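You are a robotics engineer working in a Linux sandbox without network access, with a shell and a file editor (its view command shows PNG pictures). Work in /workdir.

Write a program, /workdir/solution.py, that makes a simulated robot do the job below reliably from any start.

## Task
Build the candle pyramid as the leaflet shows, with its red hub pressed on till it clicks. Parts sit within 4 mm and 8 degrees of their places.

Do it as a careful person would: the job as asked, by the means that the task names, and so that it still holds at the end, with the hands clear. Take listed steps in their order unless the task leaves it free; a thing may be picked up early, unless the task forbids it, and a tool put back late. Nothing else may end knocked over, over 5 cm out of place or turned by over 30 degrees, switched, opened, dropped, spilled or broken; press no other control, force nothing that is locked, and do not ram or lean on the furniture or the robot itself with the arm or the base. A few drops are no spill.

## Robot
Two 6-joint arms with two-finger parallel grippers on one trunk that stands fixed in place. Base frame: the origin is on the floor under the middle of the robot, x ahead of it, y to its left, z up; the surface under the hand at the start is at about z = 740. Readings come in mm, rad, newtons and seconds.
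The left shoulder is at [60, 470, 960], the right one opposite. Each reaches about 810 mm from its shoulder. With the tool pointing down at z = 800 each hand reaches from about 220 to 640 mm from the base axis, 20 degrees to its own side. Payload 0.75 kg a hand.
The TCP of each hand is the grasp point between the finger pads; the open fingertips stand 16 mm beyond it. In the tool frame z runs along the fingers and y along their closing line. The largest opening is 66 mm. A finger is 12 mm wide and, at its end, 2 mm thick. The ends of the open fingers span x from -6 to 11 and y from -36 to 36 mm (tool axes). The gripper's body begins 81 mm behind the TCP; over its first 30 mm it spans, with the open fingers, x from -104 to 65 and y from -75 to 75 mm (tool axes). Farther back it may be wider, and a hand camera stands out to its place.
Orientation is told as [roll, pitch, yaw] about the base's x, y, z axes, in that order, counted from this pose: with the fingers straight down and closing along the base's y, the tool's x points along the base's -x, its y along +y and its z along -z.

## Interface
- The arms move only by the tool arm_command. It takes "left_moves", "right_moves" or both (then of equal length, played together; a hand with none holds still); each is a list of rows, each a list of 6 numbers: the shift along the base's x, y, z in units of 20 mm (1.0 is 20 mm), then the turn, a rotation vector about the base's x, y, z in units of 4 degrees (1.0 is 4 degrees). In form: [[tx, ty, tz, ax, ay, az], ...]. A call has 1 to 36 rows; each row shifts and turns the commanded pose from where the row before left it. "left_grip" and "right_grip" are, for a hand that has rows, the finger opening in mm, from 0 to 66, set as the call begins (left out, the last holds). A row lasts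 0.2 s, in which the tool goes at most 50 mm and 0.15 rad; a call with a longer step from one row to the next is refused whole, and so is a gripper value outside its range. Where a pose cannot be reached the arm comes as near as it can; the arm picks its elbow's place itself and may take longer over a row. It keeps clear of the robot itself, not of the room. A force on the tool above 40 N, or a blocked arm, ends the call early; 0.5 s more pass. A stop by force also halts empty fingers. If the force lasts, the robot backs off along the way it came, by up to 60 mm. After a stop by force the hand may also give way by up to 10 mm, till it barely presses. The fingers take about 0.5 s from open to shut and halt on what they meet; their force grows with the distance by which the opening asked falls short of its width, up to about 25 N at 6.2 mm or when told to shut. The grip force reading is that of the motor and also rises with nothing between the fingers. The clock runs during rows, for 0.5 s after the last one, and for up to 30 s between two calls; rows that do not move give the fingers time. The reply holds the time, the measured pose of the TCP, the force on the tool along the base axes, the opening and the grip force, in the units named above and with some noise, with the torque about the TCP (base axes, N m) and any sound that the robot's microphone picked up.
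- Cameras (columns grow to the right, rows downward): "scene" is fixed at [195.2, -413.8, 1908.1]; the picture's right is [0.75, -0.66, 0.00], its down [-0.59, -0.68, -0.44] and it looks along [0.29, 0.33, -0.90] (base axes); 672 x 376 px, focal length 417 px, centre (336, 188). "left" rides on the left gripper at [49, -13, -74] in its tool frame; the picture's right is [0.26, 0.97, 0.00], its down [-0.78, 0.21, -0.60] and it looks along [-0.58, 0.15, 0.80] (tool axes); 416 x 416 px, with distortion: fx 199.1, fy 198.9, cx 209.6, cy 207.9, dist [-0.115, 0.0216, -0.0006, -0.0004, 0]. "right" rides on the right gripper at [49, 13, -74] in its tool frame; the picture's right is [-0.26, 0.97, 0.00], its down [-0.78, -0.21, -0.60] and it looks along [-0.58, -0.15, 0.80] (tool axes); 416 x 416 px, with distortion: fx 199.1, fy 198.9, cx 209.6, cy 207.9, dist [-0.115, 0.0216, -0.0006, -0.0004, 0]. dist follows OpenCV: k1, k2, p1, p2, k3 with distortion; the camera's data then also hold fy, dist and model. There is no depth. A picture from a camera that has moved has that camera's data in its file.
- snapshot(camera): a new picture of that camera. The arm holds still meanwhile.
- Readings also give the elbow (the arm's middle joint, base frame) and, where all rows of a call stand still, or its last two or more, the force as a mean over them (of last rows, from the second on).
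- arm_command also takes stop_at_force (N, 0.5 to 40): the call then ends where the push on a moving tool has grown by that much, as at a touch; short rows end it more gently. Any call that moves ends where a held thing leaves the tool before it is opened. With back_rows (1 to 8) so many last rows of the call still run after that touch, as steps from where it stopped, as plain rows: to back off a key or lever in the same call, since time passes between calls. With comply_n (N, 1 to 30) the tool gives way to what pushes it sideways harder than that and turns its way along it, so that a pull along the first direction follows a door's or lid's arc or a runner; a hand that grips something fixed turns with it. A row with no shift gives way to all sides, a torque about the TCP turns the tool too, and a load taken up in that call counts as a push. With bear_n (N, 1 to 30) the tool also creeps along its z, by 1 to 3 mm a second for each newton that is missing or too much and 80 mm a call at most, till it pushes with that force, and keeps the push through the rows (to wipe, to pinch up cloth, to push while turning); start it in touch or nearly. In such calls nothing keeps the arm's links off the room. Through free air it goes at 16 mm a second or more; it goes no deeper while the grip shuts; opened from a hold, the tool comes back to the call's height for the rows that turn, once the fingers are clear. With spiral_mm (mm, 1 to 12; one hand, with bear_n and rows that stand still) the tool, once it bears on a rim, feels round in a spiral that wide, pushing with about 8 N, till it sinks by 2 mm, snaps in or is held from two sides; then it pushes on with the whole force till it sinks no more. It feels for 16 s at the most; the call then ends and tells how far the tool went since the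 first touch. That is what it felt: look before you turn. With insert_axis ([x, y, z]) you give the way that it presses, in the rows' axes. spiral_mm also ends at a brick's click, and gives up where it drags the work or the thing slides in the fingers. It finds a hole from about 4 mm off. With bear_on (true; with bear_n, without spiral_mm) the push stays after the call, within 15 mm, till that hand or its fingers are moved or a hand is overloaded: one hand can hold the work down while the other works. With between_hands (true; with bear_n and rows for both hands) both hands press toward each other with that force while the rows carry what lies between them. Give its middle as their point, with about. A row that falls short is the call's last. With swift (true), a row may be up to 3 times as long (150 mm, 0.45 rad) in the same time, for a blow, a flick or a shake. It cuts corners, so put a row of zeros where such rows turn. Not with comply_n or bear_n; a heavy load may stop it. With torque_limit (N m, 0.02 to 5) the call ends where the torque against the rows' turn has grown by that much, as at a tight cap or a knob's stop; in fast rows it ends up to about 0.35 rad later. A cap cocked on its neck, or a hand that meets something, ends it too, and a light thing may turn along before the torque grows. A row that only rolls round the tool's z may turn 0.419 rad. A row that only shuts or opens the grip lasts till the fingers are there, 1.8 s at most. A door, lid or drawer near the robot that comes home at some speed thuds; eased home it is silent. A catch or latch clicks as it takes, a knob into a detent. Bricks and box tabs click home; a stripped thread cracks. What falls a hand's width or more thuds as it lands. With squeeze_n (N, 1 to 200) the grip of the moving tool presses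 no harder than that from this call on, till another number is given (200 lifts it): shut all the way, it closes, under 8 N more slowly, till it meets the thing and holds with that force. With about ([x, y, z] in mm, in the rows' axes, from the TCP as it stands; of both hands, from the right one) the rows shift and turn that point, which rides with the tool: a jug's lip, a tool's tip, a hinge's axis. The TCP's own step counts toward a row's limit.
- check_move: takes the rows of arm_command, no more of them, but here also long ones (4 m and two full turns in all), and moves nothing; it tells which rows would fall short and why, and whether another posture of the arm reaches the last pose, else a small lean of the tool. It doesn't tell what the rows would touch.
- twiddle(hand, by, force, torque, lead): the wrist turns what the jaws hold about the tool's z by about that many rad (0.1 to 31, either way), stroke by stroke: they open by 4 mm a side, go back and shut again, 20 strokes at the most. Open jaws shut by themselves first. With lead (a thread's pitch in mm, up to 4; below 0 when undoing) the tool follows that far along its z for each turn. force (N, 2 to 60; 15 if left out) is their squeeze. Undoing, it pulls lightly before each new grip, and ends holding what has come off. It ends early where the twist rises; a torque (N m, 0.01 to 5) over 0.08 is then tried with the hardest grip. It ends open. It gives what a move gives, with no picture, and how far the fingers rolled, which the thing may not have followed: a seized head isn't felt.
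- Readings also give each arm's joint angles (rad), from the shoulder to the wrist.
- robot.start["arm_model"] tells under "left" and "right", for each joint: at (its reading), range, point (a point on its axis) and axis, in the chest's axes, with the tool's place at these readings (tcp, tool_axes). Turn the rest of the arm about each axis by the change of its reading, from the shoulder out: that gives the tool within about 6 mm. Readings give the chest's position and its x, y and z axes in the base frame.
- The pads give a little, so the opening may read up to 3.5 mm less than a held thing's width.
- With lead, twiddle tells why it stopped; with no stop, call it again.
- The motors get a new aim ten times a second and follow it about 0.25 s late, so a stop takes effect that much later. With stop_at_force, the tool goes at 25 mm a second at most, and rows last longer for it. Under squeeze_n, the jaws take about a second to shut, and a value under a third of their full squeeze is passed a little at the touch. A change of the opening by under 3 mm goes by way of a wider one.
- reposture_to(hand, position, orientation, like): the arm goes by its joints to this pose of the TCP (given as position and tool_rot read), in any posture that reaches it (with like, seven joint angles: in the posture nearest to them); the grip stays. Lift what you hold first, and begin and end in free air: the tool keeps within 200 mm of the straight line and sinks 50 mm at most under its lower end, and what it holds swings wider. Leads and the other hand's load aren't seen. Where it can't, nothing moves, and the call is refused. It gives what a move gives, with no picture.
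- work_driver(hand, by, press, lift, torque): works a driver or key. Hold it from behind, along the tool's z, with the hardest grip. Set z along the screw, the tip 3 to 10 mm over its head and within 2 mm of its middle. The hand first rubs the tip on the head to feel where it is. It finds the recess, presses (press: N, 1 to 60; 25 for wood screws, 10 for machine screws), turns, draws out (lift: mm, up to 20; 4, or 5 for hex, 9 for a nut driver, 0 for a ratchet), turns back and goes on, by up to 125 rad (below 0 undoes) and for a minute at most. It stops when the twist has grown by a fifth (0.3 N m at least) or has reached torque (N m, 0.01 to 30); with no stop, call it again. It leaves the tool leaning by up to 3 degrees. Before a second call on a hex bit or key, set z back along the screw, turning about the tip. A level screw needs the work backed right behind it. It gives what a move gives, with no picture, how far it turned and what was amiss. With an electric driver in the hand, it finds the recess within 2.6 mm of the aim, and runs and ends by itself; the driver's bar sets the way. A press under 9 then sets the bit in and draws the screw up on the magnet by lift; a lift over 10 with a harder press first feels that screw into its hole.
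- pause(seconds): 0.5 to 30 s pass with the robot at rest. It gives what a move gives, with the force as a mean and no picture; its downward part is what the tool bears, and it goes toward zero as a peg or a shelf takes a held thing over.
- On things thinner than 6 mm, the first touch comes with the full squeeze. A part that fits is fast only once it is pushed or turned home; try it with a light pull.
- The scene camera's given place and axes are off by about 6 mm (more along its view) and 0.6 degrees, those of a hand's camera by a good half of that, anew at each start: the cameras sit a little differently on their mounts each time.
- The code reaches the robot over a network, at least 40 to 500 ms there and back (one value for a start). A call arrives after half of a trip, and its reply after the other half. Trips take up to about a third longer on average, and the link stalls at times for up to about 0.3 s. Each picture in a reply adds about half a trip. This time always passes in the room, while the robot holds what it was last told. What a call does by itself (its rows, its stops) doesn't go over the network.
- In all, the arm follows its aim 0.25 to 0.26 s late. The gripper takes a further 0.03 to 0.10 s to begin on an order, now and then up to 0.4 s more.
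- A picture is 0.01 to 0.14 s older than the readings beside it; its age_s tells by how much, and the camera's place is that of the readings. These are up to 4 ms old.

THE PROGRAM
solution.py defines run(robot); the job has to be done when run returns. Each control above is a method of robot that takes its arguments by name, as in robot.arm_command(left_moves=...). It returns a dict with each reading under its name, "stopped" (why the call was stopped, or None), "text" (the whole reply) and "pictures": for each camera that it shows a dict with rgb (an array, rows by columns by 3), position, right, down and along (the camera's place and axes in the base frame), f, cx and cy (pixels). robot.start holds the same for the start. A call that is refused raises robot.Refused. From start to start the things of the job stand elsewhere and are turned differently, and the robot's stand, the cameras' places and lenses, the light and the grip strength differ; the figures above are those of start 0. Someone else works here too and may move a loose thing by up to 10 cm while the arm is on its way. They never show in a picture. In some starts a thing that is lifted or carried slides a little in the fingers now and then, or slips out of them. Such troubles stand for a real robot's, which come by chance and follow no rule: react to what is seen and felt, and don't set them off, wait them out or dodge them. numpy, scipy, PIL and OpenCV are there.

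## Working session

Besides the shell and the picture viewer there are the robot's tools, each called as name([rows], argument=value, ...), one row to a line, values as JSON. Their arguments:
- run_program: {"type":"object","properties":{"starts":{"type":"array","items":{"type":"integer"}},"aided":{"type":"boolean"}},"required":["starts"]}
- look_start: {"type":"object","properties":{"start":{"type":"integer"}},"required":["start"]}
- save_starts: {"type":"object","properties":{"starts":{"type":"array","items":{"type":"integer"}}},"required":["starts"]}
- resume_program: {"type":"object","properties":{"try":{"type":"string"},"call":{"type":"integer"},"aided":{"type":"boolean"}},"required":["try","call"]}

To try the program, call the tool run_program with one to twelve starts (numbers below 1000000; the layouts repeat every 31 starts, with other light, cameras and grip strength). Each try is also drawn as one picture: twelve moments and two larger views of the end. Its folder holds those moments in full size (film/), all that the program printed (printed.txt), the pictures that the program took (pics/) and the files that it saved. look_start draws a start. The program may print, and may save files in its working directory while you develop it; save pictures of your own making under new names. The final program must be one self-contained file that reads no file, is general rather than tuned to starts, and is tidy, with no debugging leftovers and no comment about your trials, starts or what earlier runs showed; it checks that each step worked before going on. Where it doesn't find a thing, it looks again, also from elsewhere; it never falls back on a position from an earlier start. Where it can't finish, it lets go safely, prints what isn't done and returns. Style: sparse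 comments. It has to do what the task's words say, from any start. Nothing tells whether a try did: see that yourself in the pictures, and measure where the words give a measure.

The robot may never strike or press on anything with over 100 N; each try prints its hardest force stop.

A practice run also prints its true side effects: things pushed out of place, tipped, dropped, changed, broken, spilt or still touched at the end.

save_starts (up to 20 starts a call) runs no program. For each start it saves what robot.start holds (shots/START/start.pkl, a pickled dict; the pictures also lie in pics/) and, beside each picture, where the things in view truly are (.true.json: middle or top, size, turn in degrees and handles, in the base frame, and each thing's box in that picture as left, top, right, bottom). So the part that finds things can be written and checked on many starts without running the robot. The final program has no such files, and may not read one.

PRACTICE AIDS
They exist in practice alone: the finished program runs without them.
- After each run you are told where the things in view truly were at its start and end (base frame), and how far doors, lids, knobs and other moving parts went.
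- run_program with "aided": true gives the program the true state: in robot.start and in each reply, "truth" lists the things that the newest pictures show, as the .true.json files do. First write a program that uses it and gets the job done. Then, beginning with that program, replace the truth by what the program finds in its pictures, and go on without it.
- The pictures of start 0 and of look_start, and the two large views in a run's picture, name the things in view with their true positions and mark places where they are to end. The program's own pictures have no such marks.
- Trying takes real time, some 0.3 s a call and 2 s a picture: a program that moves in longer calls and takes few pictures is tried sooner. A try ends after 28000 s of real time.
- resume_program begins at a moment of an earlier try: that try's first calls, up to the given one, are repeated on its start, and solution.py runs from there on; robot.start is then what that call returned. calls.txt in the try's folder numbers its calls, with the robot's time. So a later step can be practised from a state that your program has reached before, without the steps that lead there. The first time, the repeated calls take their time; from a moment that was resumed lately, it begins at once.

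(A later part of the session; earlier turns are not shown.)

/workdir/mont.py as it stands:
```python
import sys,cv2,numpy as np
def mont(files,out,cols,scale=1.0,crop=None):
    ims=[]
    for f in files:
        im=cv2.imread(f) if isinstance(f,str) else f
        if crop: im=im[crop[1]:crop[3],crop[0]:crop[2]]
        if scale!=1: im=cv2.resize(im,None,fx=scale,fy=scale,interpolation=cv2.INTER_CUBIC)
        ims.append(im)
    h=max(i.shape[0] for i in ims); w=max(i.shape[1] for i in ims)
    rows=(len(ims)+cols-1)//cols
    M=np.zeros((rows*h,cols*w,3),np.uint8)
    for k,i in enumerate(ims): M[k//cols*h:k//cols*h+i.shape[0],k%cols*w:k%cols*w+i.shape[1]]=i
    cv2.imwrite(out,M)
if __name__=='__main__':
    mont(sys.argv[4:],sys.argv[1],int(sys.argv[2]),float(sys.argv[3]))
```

```bash
cd /workdir; cat src/k_build.py; cat fake.py devrun.py dev.py
```

```text
# ---------------------------------------------------------------- the job

class Builder(Handler):
    def __init__(self, robot):
        super().__init__(robot)
        self.passed_on, self.setbacks, self.just_turned = [], 0, False

    def next_step(self):
        return next((kind for kind in STEPS if self.free_seats(kind)), None)

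    def audit(self):
        """Takes back the parts that have left their seats or sit badly."""
        for body in self.bodies:
            if body.seat and body.trust < 0:
                self.lose(body)
            elif body.seat and body.kind in ("tree", "candle", "vane") and body.failures < 3:
                if norm(body.seat.local(body.local.p) * (0.7, 0.7, 1)) > 3.5 or body.local.tilt() > 9 * DEG:
                    self.log("sits badly", body.kind, body.seat.local(body.local.p), body.local.tilt() / DEG)  #DEV
                    body.seat = None
                    body.failures += 1

    def find(self, bodies):
        """Makes sure that the base and at least one of these bodies are known."""
        needed = [body for body in [self.base, *bodies] if body.lost]
        if needed:
            self.thorough = True
            for arm in self.arms.values():
                self.park(arm)
            self.discover(self.look("scene"), LANDMARKS)
            self.search(needed, 3 if any(not body.lost for body in bodies) and not self.base.lost else 12)
        if self.base.lost or all(body.lost for body in bodies) and self.free_seats(bodies[0].kind):
            self.setbacks += 2
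            raise Trouble("not found")

    def move_base(self):
        """Brings a base that stands too far off for one arm to a free place between both."""
        places = self.base_sites()
        options = []
        for arm in self.arms.values():
            costs, grips = self.takings(arm, self.base)
            for cost, place in places[:6]:
                total = cost + costs + self.settings(arm, self.base, place, 30, np.isfinite(costs))[0]
                options.append((total.min(), arm, grips[total.argmin()]))
        best = cheapest(options)
        if best:
            self.pick(best[1], self.base, best[2])
            self.put_down(best[1], places)
        return bool(best)

    def stage(self, sources):
        """Takes up a part that no arm can seat from where it is; it will be put down in a better place."""
        best = cheapest((costs.min() + 0.5 * body.failures, arm, body, grips[costs.argmin()])
                        for arm in self.arms.values() for body in sources for costs, grips in [self.takings(arm, body)])
        if not best:
            raise Trouble("out of reach")
        _, arm, body, grip = best
        body.failures += 1
        self.pick(arm, body, grip)

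    def deliver(self, arm):
        """Seats the held part, or else turns the rotor for it or puts it down."""
        body = arm.held
        if body is self.base:
            return self.put_down(arm, [(cost, Pose(place.p, turn_onto(place.R[:, 2], EZ) @ place.R)) for cost, place in self.base_sites()])
        self.find([body])
        best = None
        if body.kind == self.next_step() and self.setbacks % 3 < 2:
            for turning in {False, self.can_turn(body.kind)}:
                best = best or cheapest((costs[0], seat, angle) for (_, seat, angle), costs in self.seatings(body, {arm: True}, turning).items())
        if not best:
            self.put_down(arm, self.stopovers(arm))
        elif best[2]:
            self.turn_rotor(best[2])
        else:
            self.insert(arm, best[1])

    def advance(self, kind):
        """One piece of work toward seating the next part of this kind."""
        self.find([body for body in self.of_kind(kind) if not body.seat])
        if kind != self.next_step():
            return
        if kind == "turntable" and self.remoteness(self.base.pose.p) > 0 and self.base.failures < 2:
            self.base.failures += 1
            if self.move_base():
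                return
        loose = [body for body in self.of_kind(kind) if not body.seat and not body.lost]
        # A seat beyond one arm's reach can be filled by the other arm from a seat that both reach.
        seated = [body for body in self.of_kind(kind) if body.seat and kind in ("pillar", "candle") and body not in self.passed_on]
        plans = self.plan(kind, loose + seated, False) if loose else []
        if loose and self.can_turn(kind) and not any(plan[0] < 2 or self.just_turned for plan in plans):
            plans = self.plan(kind, loose, True)
        self.log(kind, [(round(float(p[0]), 2), p[1].name, round(p[5] / DEG)) for p in plans])  #DEV
        if not plans:
            return self.stage(loose)
        _, arm, body, grip, seat, angle = (min if kind in ROTOR else max)(plans, key=lambda plan: plan[0])
        self.just_turned = bool(angle)
        if angle:
            return self.turn_rotor(angle)
        if body.seat:
            self.passed_on.append(body)
        self.log("take", body.pose.p.round(), body.pose.tilt() / DEG, "grip", grip(PAD).round(), np.arccos(-grip.R[2, 2]) / DEG)  #DEV
        body.failures += 1
        self.pick(arm, body, grip)
        self.insert(arm, seat)
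        body.failures -= 1

    def withdraw(self):
        """Gets both hands clear after something went wrong."""
        self.floor = TABLE_Z
        for arm in self.arms.values():
            with contextlib.suppress(Trouble, self.robot.Refused):
                self.relax(arm)
            with contextlib.suppress(Trouble, self.robot.Refused):
                if self.clearance(arm, arm.q[None])[0] < 20:
                    if arm.held:
                        self.slide(arm, arm.pose.shifted(EZ * PARTS[arm.held.kind].rise), 5, free=False)
                    else:
                        self.let_go(arm, max(arm.width, 19))

    def review(self):
        """Looks at the whole pyramid from both sides."""
        for arm in self.arms.values():
            self.park(arm)
        for arm in self.arms.values():
            self.view(arm, self.base.pose((0, 0, 130)), 290, 30 * DEG)
            self.look(arm.name)
            self.park(arm)

    def build(self):
        record, rounds, reviewed = 0, 0, False
        with contextlib.suppress(Trouble, self.robot.Refused):
            self.survey()
        while rounds < 20 and self.setbacks < 9:
            self.checkpoint()  #DEV
            self.audit()
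            holder = next((arm for arm in self.arms.values() if arm.held), None)
            kind, seated = self.next_step(), sum(bool(body.seat) for body in self.bodies)
            if seated > record:
                record, rounds, self.setbacks = seated, 0, 0
            rounds += 1
            self.unrest = min(0.4 * self.setbacks, 1.5)
            try:
                if holder:
                    self.deliver(holder)
                elif kind:
                    reviewed = False
                    self.advance(kind)
                elif reviewed:
                    return
                else:
                    self.review()
                    reviewed = True
            except (Trouble, self.robot.Refused) as trouble:
                print(f"{kind or 'last look'}: {trouble}; trying again")
                self.setbacks += 1
                self.withdraw()

    def finish(self):
        """Puts down what is still held, clears the hands and tells how far the job got."""
        for arm in self.arms.values():
            for _ in range(3):
                with contextlib.suppress(Trouble, self.robot.Refused):
                    if arm.held:
                        self.put_down(arm, self.base_sites() if arm.held is self.base else self.stopovers(arm))
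                    self.park(arm)
        missing = [f"{len(self.free_seats(kind))} x {kind}" for kind in STEPS if self.free_seats(kind)]
        print("Not in place: " + ", ".join(missing) if missing else "The pyramid is built.")


def run(robot):
    builder = Builder(robot)
    builder.build()
    builder.finish()
"fake.py layouts...: the whole job with a perfect kinematic robot and no pictures"
from devrun import *
import types
class Fake:
    class Refused(Exception): pass
    def __init__(s,start): s.start=start; s.n=0; s.t=0; s.r=dict(start,stopped=None,text=''); s.truth=None
    def put(s,x): pass
    def arm_command(s,**k):
        s.n+=1; M=s.M
        for h in HANDS:
            if h+'_moves' in k:
                a=M.arms[h]; s.t+=.2*len(k[h+'_moves'])+.9; assert len(k[h+'_moves'])<=36
                q=a.aim-a.sag-a.way*a.friction if np.abs(k[h+'_moves']).any() else a.q
                s.r[h+'_joint angles']=np.insert(q,2,0)
                if h+'_grip' in k: s.r[h+'_width']=k[h+'_grip'] or PARTS[M.want_kind].thickness
        s.r['heard']='snap' if M.want_kind=='hub' and M.tag.startswith('set') and M.heard_ok() else None; s.r['time']=s.t
        return dict(s.r)
class Sim(Dev,Builder):
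    want_kind=None; tag=''; pics=0
    def heard_ok(s): b=s.of_kind('hub')[0]; return s.rotor.pose.local(b.pose.p)[2]<196
    def pick(s,arm,body,grip): s.want_kind=body.kind; s.ops.append(arm.name[0].upper()+body.kind[:2]); super().pick(arm,body,grip)
    def turn_rotor(s,a): s.ops.append('T%d'%round(a/DEG)); s.want_kind='turntable'; super().turn_rotor(a)
    def put_down(s,a,p): s.ops.append('down'); super().put_down(a,p)
    def look(s,*a): s.pics+=1; return types.SimpleNamespace(fits={})
    def discover(s,*a): pass
    def survey(s):
        for a in s.arms.values(): s.park(a)
    def search(s,*a): pass
    def checkpoint(s):
        d=dict(s.__dict__,n=0); d.pop('robot'); d.pop('survey',0); d['r']=s.robot.r; Pk(open(f'/tmp/fk_{s.lay}_{len(s.ops)}.pkl','wb')).dump(d)
    def report(s,*a): pass
    def hear(s): return ''
    def log(s,*a):
        if V: Dev.log(s,*a)
def world(n):
    S=pickle.load(open(f'/workdir/shots/{n}/start.pkl','rb')); rb=Fake(S); M=Sim(rb); rb.M=M; M.ops=[]; M.lay=n
    f=f'/workdir/shots/{n}/world.pkl'
    for b,(k,sh,x) in zip(M.bodies,pickle.load(open(f,'rb'))):
        if sh is not None: b.shape=SHAPES[sh]; b.local=Pose(*x); b.trust=.8
    return M
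def again(n,k):
    M=object.__new__(Sim); M.__dict__.update(Un(open(f'/tmp/fk_{n}_{k}.pkl','rb')).load()); M.robot=Fake(M.r); M.robot.M=M; M.survey=lambda:0; return M
V=os.environ.get('V')
if __name__=='__main__':
    for n in sys.argv[1:]:
        M=again(*n.split(':')) if ':' in n else world(n); t=time.process_time(); b0=M.base.pose.p
        try: M.build(); M.finish()
        except Exception: traceback.print_exc()
        print(n,' '.join(M.ops),'| base moved %d calls %d pics %d t %d cpu %d'%(norm(M.base.pose.p-b0),M.robot.n,M.pics,M.robot.t,time.process_time()-t),flush=True)
from dev import *
import traceback,contextlib,re
def slim(r):
    r=dict(r)
    if r.get('pictures'): r['pictures']={n:{k:v for k,v in d.items() if k!='rgb'} for n,d in r['pictures'].items()}
    return r
class Logged:
    def __init__(s,rb):
        s.rb=rb; s.truth=None; s.start=rb.start; s.Refused=rb.Refused; s.n=0; s.f=open('log.pks','wb'); s.put(('start',None,slim(rb.start)))
    def put(s,x): pickle.dump(x,s.f); s.f.flush()
    def __getattr__(s,n):
        def f(**k):
            r=getattr(s.rb,n)(**k); s.n+=1; s.truth=r.get('truth') or s.truth; s.put((n,k,slim(r))); return r
        return f
def pr(P): return (np.array(P.p),np.array(P.R))
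class Dev:
    "mixin: records the estimate after each picture"
    def record(s,pic):
        s.robot.put(('pic',s.robot.n,dict(name=pic.name,pose=pr(pic.pose),white=pic.white,tag=getattr(s,'tag',''),
            bodies=[(b.kind,SHAPES.index(b.shape) if b.shape in SHAPES else None,pr(b.pose),b.lost,getattr(b.parent,'name',getattr(b.parent,'kind',None))) for b in s.bodies],
            arms={k:(pr(a.pose),a.width,a.q) for k,a in s.arms.items()},
            fits={(s.bodies.index(b) if b in s.bodies else b.name):(f.count,f.support,getattr(f,'surprise',-1),pr(f.pose),f.outline.flat.astype('f4') if f.count else None) for b,f in pic.fits.items()})))
    def study(s,pic,*a,**k):
        super().study(pic,*a,**k); s.record(pic)
    def discover(s,pic,*a,**k):
        was=[pic.fits.get(b) for b in s.bodies]; t=time.process_time(); super().discover(pic,*a,**k); s.record(pic)
        print(s.robot.n,pic.name,'discover %.1fs'%(time.process_time()-t),[(b.kind,RESTS.index(pic.fits[b].rest),*b.pose.p[:2].round().astype(int).tolist(),round(float(pic.fits[b].support),2)) for b,w in zip(s.bodies,was) if pic.fits.get(b) is not w and hasattr(pic.fits[b],'rest')],'unsure',' '.join(b.kind[:2]+'%.1f'%b.trust*bool(b.shape) for b in s.bodies if not b.sure))
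    def save(s,name):
        d=dict(s.__dict__,n=s.robot.n+s.__dict__.get('n0',0)); d.pop('robot'); Pk(open(name,'wb')).dump(d)
    def checkpoint(s):
        n=s.robot.n+s.__dict__.get('n0',0); s.save(f'ck_{n}.pkl'); print('== checkpoint',n,'t=%.0f'%s.last['time'],'cpu %.0f'%time.process_time())
    def log(s,*a):
        print(s.robot.n,*[x/U6 if getattr(x,'shape',0)==(6,) else round(float(x),2) if isinstance(x,float) else x for x in a])
    def report(s,arm,host,seat,what):
        b=arm.held; X=(host.pose*seat).inv()*b.pose; J=s.known.relative(host,b); sg=np.sqrt(np.diag(J@s.known.cov@J.T))[:3]
        T=getattr(s.robot,'truth',None) or []; T=T.get('things',[]) if isinstance(T,dict) else T
        def off(b):
            c=b.pose(b.shape.centre); d=[np.array(t['centre'])-c for t in T if b.kind in t['name'].split()[-1]]
            return min(d,key=norm) if d else None
        g,g0=off(b),off(s.base)
        if g is not None and g0 is not None and 2.2<norm(g-g0)<40: what+=' OFF%s'%(g-g0).round(0)
        s.log(what,X.p.round(1),'tilt',(X.R[:2,2]/DEG).round(1),*['yaw %.1f'%(heading(X.R[:,0])/DEG)]*(b.kind in('yoke','vane')),'sig %.1f'%sg.max(),'Fz',arm.force[2],s.fitnote,s.hear())
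        s.fitnote=''
    fitnote=''
    def reach(s,arm,goal,tolerance=0.8,point=(0,0,0),*a,**k):
        s.errs=[]; s.want=goal(point),point; super().reach(arm,goal,tolerance,point,*a,**k); s.fitnote+=' e'+'>'.join('%.1f'%e for e in s.errs); s.want=None
    want=None
    def slide(s,arm,*a,**k):
        r=super().slide(arm,*a,**k)
        if s.want: s.errs.append(norm(arm.pose(s.want[1])-s.want[0]))
        return r
    def hear(s):
        r=s.last; ks=[k for k in r if not k.startswith(('left','right','chest')) and k not in ('stopped','text','truth','pictures','time','taken','arm_model')]
        return ' '.join('%s=%r'%(k,r[k]) for k in ks)+' '.join(l for l in r['text'].split('\n') if re.search('click|thud|sound|heard|crack',l))+(str(r['stopped']) if r['stopped'] else '')
    def look(s,name,*a,**k):
        p=super().look(name,*a,**k); s.fitnote=s.fitnote[-45:]+' %s:'%name[0].upper()+','.join('%s%d/%d'%(getattr(b,'kind','f')[:2],f.count,f.support*100) for b,f in p.fits.items() if f.count)[:60]; return p
    def call(s,c,**k):
        r=super().call(c,**k); h=s.hear()
        if h or 'out of reach' in r['text']: s.log('!!',h,'OUT OF REACH'*('out of reach' in r['text']))
        return r
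def shared():
    return SHAPES+[x for p in PARTS.values() for x in p.seats]
class Pk(pickle.Pickler):
    def persistent_id(s,o):
        if isinstance(o,(Shape,Pose)):
            for i,x in enumerate(shared()):
                if x is o: return i
class Un(pickle.Unpickler):
    def persistent_load(s,i): return shared()[i]
def load(name,cls,robot=None):
    M=object.__new__(type('D',(Dev,cls),{})); M.__dict__.update(Un(open(name,'rb')).load()); M.robot=robot or type('R',(),dict(n=0,put=lambda *a:0))(); M.n0=M.n; return M
def main(f,cls,resume=None):
    def run(robot):
        rb=Logged(robot); out=sys.stdout; t=time.process_time()
        with contextlib.redirect_stdout(open('out.txt','w',buffering=1)):
            try:
                if resume:
                    M=load(glob.glob('/workdir/runs/'+resume)[0],cls,rb); print('resume gap',[norm(np.array(robot.start[h+'_position'])-M.last[h+'_position']) for h in HANDS])
                else: M=type('D',(Dev,cls),{})(rb)
                f(M)
            except Exception: traceback.print_exc(file=sys.stdout); print(traceback.format_exc()[-100:],file=out)
            print('cpu',time.process_time()-t,'calls',rb.n)
    return run
import os,pickle,glob,json,sys,time
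os.environ['OMP_NUM_THREADS']=os.environ['OPENBLAS_NUM_THREADS']='1'
for _f in sorted(glob.glob('/workdir/src/*.py')): exec(compile(open(_f).read(),_f,'exec'))
from mont import mont
np.set_printoptions(precision=2,suppress=True,linewidth=200)
NAMES='TABLE WOOD DARK BRASS CREAM RED GREEN RACK BLACK PALE ANY'.split()
PAL=np.array([(128,128,128),(40,100,220),(255,0,255),(0,200,255),(170,255,255),(0,0,255),(0,200,0),(30,40,100),(0,0,0),(255,255,255),(255,128,0)],np.uint8)
def rough_table():
    axis=((np.arange(LEVELS)+0.5)/LEVELS)**2*2.8
    x=colour_features(np.stack(np.meshgrid(axis,axis,axis,indexing='ij'),-1).reshape(-1,3))
    G=[(TABLE,(0,0,-.1),(.13,.13,.4)),(WOOD,(1.15,-.8,-.45),(.25,.35,.3)),(DARK,(.5,-.3,-1.9),(.6,.5,.5)),(BRASS,(.6,-2.2,-.5),(.4,.8,.7)),(CREAM,(.15,-.55,.3),(.15,.25,.25)),
       (RED,(3,-.2,-.8),(.8,.5,.5)),(GREEN,(-1.1,-1,-.8),(.5,.5,.5)),(RACK,(1,-.6,-1.2),(.3,.35,.35)),(BLACK,(0,0,-2),(.25,.25,.7)),(PALE,(0,0,.55),(.15,.15,.15))]
    P=np.zeros((len(x),10))
    for m,mu,s in G: P[:,m]=(1+(((x-mu)/s)**2).sum(1)/6)**-4.5/np.prod(s)**.5
    P/=P.sum(1,keepdims=True)
    P[:,DARK]=P[:,BLACK]=P[:,DARK]+P[:,BLACK]
    return P.astype(np.float32)
def snaps(f):
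    "list of (picture, last reading) from an exploration log"
    L=pickle.load(open(f,'rb')); out=[]; r=L[0][2]
    for e in L:
        if 'left_position' in e[2]: r=e[2]
        if e[0] in('snapshot','start'):
            for n,d in e[2]['pictures'].items():
                p=Picture(n,d); p.reading=r; p.truth=e[2].get('truth'); out.append(p)
    for n in ('left','right','scene'):
        W=[w for w in (p.table_colour() for p in out if p.name==n) if w is not None]
        for p in out:
            if p.name==n and W: p.white=np.median(W,0)
    return out
def bgr(p): return np.ascontiguousarray(p.rgb[...,::-1].astype(np.uint8))
def seg(p): return PAL[Picture.materials.argmax(1)[p.classify(p.rgb)]]
def draw(p,outs=(),s=2,crop=None,pts=None,found=True,flip=True):
    im=cv2.resize(bgr(p),None,fx=s,fy=s,interpolation=cv2.INTER_CUBIC)
    def dot(uv,c,r=1):
        for u,v in uv: cv2.circle(im,(int(((u+.5)*s-.5)*16),int(((v+.5)*s-.5)*16)),int(r*16),c,-1,cv2.LINE_AA,4)
    for o in outs:
        dot(p.pixels(o.flat),(255,255,0),0.9)
        if found and hasattr(o,'offsets'): dot(p.pixels(o.flat+o.normals*o.offsets[0][:,None]/p.f[0])[o.strength[0]>0],(255,0,255),0.6)
    if pts is not None: dot(p.project(pts),(0,255,0),1.5)
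    if crop is not None:
        u,v,r=crop; im=cv2.getRectSubPix(im,(int(2*r*s),int(2*r*s)),(float(u*s),float(v*s)))
    return cv2.rotate(im,cv2.ROTATE_180) if p.name!='scene' and flip else im
def shift_search(p,scene,idx,rng=30):
    "coarse: turn the camera so that the solids' outlines meet their colours"
    sc=np.zeros((2*rng+1,2*rng+1)); pad=rng+4
    for k in idx:
        o=Outline(p,scene,k,5)
        for m in set(o.inner):
            if m==DARK: continue
            c=np.pad(cv2.GaussianBlur(p.chance(*((WOOD,RACK) if m in(WOOD,RACK) else (m,))),(0,0),1),pad,mode='edge'); s=o.inner==m
            for sg in (-1,1):
                for u,v in p.pixels(o.flat[s]+sg*3*o.normals[s]/p.f[0]).round().astype(int):
                    sc-=sg*c[v+pad-rng:v+pad+rng+1,u+pad-rng:u+pad+rng+1]
    v,u=np.unravel_index(sc.argmax(),sc.shape)
    c=scene[idx[0]][1].p; uv=p.project(c); a,b=p.rays([uv,uv+(u-rng,v-rng)])
    p.pose=Pose(p.pose.p,turn_onto(b,a)@p.pose.R)
def fit_cam(p,scene,idx,sched=(8,5,3,2),sig=(15,15,15,.08,.08,.08)):
    for reach in sched:
        O=[Outline(p,scene,k) for k in idx]
        for o in O: o.search(p,reach)
        for it in range(4):
            H=np.diag(1/np.array(sig)**2); g=H@p.told.twist_to(p.pose); rs=[]
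            for o,k in zip(O,idx):
                r,w,J=o.misfit(p.pose,scene[k][1],p.f[0],max(0.8,reach/(1.2+it)))
                J=-J@lever(scene[k][1].p-p.pose.p); w=w*2; H+=J.T*w@J; g+=J.T@(w*r); rs+=list(r[w>0])
            p.pose=p.pose.moved(-np.linalg.solve(H,g))
    p.cov=np.linalg.inv(H); p.outs=O; rs=np.abs(rs)
    return (rs<1).sum(),sum(len(o.points) for o in O),np.median(rs) if len(rs) else 9
def rectify(p,pose,half,px=4,centre=(0,0)):
    a=(np.arange(int(2*half*px))+.5)/px-half
    X,Y=np.meshgrid(a+centre[0],-a+centre[1])
    return np.ascontiguousarray(np.clip(p.sample(p.project(pose(np.stack([X,Y,0*X],-1)))),0,255).astype(np.uint8)[...,::-1])
def grid(im,half,px,centre=(0,0),step=10):
    im=im.copy(); n=im.shape[0]
    for a in np.arange(-400,400,step):
        u=int(round((a-centre[0]+half)*px)); v=int(round((half-(a-centre[1]))*px))
        if 0<=u<n: im[::3,u]=(255,255,0); cv2.putText(im,str(a),(u+1,12),0,.35,(255,255,0))
        if 0<=v<n: im[v,::3]=(255,255,0); cv2.putText(im,str(a),(1,v-2),0,.35,(255,255,0))
    return im
def truth_pose(t):
    return Pose([*t['centre'][:2],t['foot_top_z'][0]],rot_z(t['yaw']*DEG))
class FakeRobot:
    def __init__(s,start): s.start=start
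def from_truth(E,truth,kinds=None,sig=.4):
    SH=dict(base=BASE,pillar=PILLAR,yoke=YOKE)
    for t in truth:
        k=t['name'].split()[-1].rstrip('0123456789')
        if k in SH and t['tilt']<1:
            E.bodies.append(Body(E.known,k,SH[k],truth_pose(t)*Pose([0,-18*(k=='yoke'),0]),variances((sig,sig,.2),(.05,.05,sig)if k!='pillar' else .5)))
def replay(run,setup=from_truth,verbose=False):
    L=pickle.load(open(f'/workdir/runs/{run}/log.pkl','rb')); E=Eyes(FakeRobot(L[0][2])); E.truth=L[0][2].get('truth'); setup(E,E.truth); P=[]
    for e in L:
        if 'left_position' in e[2]:
            for a in E.arms.values(): a.read(e[2])
        if e[0] in('snapshot','start'):
            for n,d in e[2]['pictures'].items():
                t=time.time(); p=E.develop(n,d); before=p.pose; E.study(p); p.scene=E.scene(); P.append(p); p.arms={k:(a.pose,a.width,a.q) for k,a in E.arms.items()}
                p.sig=np.sqrt(np.diag(E.cameras[n].slopes()@E.known.cov@E.cameras[n].slopes().T))
                if verbose: print(len(P)-1,n,'%.2fs'%(time.time()-t),before.twist_to(p.pose)/U6,' '.join('%s:%d/%.2f/%.0f'%(getattr(b,'kind','fing')[:4],f.count,f.support,getattr(f,'surprise',-1)) for b,f in p.fits.items() if f.count))
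    return E,P
U6=np.array([1,1,1,DEG,DEG,DEG])
def show(p,s=2,**k): return draw(p,[f.outline for f in p.fits.values() if f.count],s,**k)
def sheet(ims,name='a',cols=4):
    h=max(i.shape[0] for i in ims); w=max(i.shape[1] for i in ims)
    ims=[np.pad(i,((0,h-i.shape[0]),(0,w-i.shape[1]),(0,0))) for i in ims]; ims+=[0*ims[0]]*(-len(ims)%cols)
    cv2.imwrite(f'/workdir/v/{name}.png',np.vstack([np.hstack(ims[i:i+cols]) for i in range(0,len(ims),cols)]))
def cal(run):
    T,D=pickle.load(open(f'/workdir/cal_{run}.pkl','rb')); P=[]
    for d in D:
        p=Picture.__new__(Picture); p.__dict__.update(d); p.pose=p.told=Pose(*d['pose']); p.rgb=p.rgb.astype(np.float32); P.append(p)
    return {t['name'].split()[-1]:t for t in T},P
def gam(im,g=.6): return (255*(im/255.)**g).astype(np.uint8)
def tool_of(p,h): a=p.arms[h]; return Pose(a[0],a[1])
def side(p,pose,half,px,c,step=10):
    d=p.pose.p-pose.p; z=pose.R[:,2]; n=unit(d-z*(d@z)); pl=Pose(pose.p,np.array([cross(z,n),z,n]).T)
    return grid(gam(rectify(p,pl,half,px,c),.8),half,px,c,step)
def top(p,pose,half,px,c=(0,0),step=10): return grid(gam(rectify(p,pose,half,px,c),.7),half,px,c,step)
SHAPES=[BASE,LEAFLET,YOKE,HUB,TURNTABLE,PILLAR,TREE,CANDLE,VANE,*RACKS.values()]
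def rundir(run): return glob.glob(f'/workdir/runs/{run}')[0]
def stream(run):
    f=open(rundir(run)+'/log.pks','rb'); L=[]
    while True:
        try: L.append(pickle.load(f))
        except Exception: return L
def files(run,L):
    F=sorted(glob.glob(rundir(run)+'/pics/*.png'),key=lambda f:int(os.path.basename(f).split('_')[0])); out={}
    for n in ('left','right','scene'):
        I=[i for i,e in enumerate(L) if n in (e[2].get('pictures') or {})]; G=[f for f in F if f.endswith(n+'.png')]
        for i,f in zip(I[::-1],G[::-1]) if len(G)>=len(I) else zip(I,G): out[i,n]=f
    return out
def calls(run):
    "the calls of a run, with their pictures"
    L=[e for e in stream(run) if e[0]!='pic']; F=files(run,L)
    for i,e in enumerate(L):
        for n,d in (e[2].get('pictures') or {}).items():
            im=cv2.imread(F[i,n])
            if im is not None: d['rgb']=im[...,::-1]
    return L
def pics(run,want=None):
    "pictures of a run with the estimate of their time"
    S=stream(run); L=[e for e in S if e[0]!='pic']; out={}; F=files(run,L)
    for _,i,r in (e for e in S if e[0]=='pic'):
        if (i,r['name']) not in F or want is not None and not want(i,r): continue
        out[i,r['name']]=r
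    P=[]
    for (i,n),r in out.items():
        p=Picture(n,dict(L[i][2]['pictures'][n],rgb=cv2.imread(F[i,n])[...,::-1]))
        p.i=i; p.pose=Pose(*r['pose']); p.white=r['white']; p.r=r; p.tag=r['tag']; p.truth=L[i][2].get('truth')
        p.bodies=[(k,None if s is None else SHAPES[s],Pose(*x),lost,par) for k,s,x,lost,par in r['bodies']]
        p.solids=[(s,x) for k,s,x,lost,par in p.bodies if s and not lost]
        for a,w,q in r['arms'].values(): p.solids+=[(fingers(w),Pose(*a)),(hand_body(w),Pose(*a))]
        P.append(p)
    return P
def overlay(p,s=1,crop=None,dots=True,flip=True):
    im=cv2.resize(gam(bgr(p),.8),None,fx=s,fy=s,interpolation=cv2.INTER_CUBIC)
    for k,(n,sup,sur,x,flat) in p.r['fits'].items():
        if n and dots:
            for u,v in p.pixels(flat): cv2.circle(im,(int(((u+.5)*s-.5)*16),int(((v+.5)*s-.5)*16)),12,(255,255,0) if sup>.55 else (255,0,255),-1,cv2.LINE_AA,4)
    if crop is not None: u,v,r=crop; im=cv2.getRectSubPix(im,(int(2*r*s),int(2*r*s)),(float(u*s),float(v*s)))
    if p.name!='scene' and flip: im=cv2.rotate(im,cv2.ROTATE_180)
    cv2.putText(im,f'{p.i}{p.name[0]} {p.tag}',(2,14),0,.5,(0,255,255),1); return im
def plan(solids,name=''):
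    im=np.full((330,700,3),90,np.uint8)
    for s,x in solids:
        for pc in s.pieces:
            c=x(pc.corners()); uv=np.stack([(650-c[:,1])/2,(800-c[:,0])/2],1).round().astype(np.int32); col=PAL[int(np.ravel(pc.material)[0])].tolist()
            cv2.fillConvexPoly(im,cv2.convexHull(uv),col)
    cv2.putText(im,name,(2,14),0,.5,(0,255,255),1); return im
```

```bash
cd /workdir; cat t43.py t40.py ed.py o.sh mkworld.py; ls runs/028*; ls runs | tail -5
```

```text
from fake import *
GH=Shape(Lathe([(0,0,CREAM),(95,0),(82,180),(35,180),(35,225),(0,225)]))
for n in sys.argv[1:]:
    M=world(n); M.survey(); loose=[b for b in M.of_kind(*STEPS) if b.shape]
    def best(b): return min(M.takings(a,b)[0].min() for a in M.arms.values())
    for b in loose:
        c0=best(b); sh={o:o.shape for o in loose}
        for o in loose:
            if o is not b and (STEPS.index(o.kind)<=STEPS.index(b.kind)): o.shape=None
        c1=best(b)
        if b.kind in('vane','candle','hub'): M.base.shape=GH
        c2=best(b); M.base.shape=BASE
        if c2>9:
            for o in loose:
                if o is not b: o.shape=None
            g=b.pose((20*(b.kind=='vane'),0,0)); d=g-M.arms['left' if g[1]>0 else 'right'].shoulder
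            print(n,b.kind,b.pose(b.shape.centre).round(),'dist %d rel yaw %d'%(norm(d[:2]),wrap(heading(b.pose.R[:,0])-heading(d))/DEG),'now %.1f in turn %.1f ghost %.1f alone %.1f'%(c0,c1,c2,best(b)),flush=True)
        for o in loose: o.shape=sh[o]
from fake import *
ims=[]
for n in sys.argv[1:]:
    M=world(n); ims.append(plan([(b.shape,b.pose) for b in M.bodies if b.shape],n))
sheet(ims,cols=2)
def sub(f,a,b):
    f='/workdir/'+f; s=open(f).read(); assert s.count(a)==1,(f,s.count(a),a); open(f,'w').write(s.replace(a,b))
#!/bin/bash
# o.sh run [from-pattern]
sed -n "/${2:-^unsure}/,\$p" runs/$1/out.txt | grep -v '^  \|^Trace' | sed 's/np\.[a-z0-9]*//g' | cut -c1-${3:-200}
from devrun import *
for run in sys.argv[1:]:
    run=os.path.basename(run.rstrip('/')); n=int(run.split('start')[1])%31
    F=glob.glob(f'runs/{run}/ck_*.pkl'); first=min([int(f.split('_')[-1][:-4]) for f in F]+[999])
    r=[e for e in stream(run) if e[0]=='pic' and e[1]<=first][-1][2]
    W=[(k,None if lost else s,x) for k,s,x,lost,par in r['bodies']]
    pickle.dump(W,open(f'/workdir/shots/{n}/world.pkl','wb'))
    if any(s is None for k,s,x in W): print(run,n,[k for k,s,x in W if s is None])
runs/028_start172:
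calls.txt
ck_22.pkl
film
film.png
log.pks
out.txt
pics
printed.txt
solution.py

runs/028_start175:
calls.txt
ck_27.pkl
film
film.png
log.pks
out.txt
pics
printed.txt
solution.py
027_start153
027_start154
027_start158
028_start172
028_start175
```

```bash
cd /workdir; python t40.py 10 11 29 1 15 18; cat runs/028_start175/printed.txt | head -20
```

```text
(no output)
```

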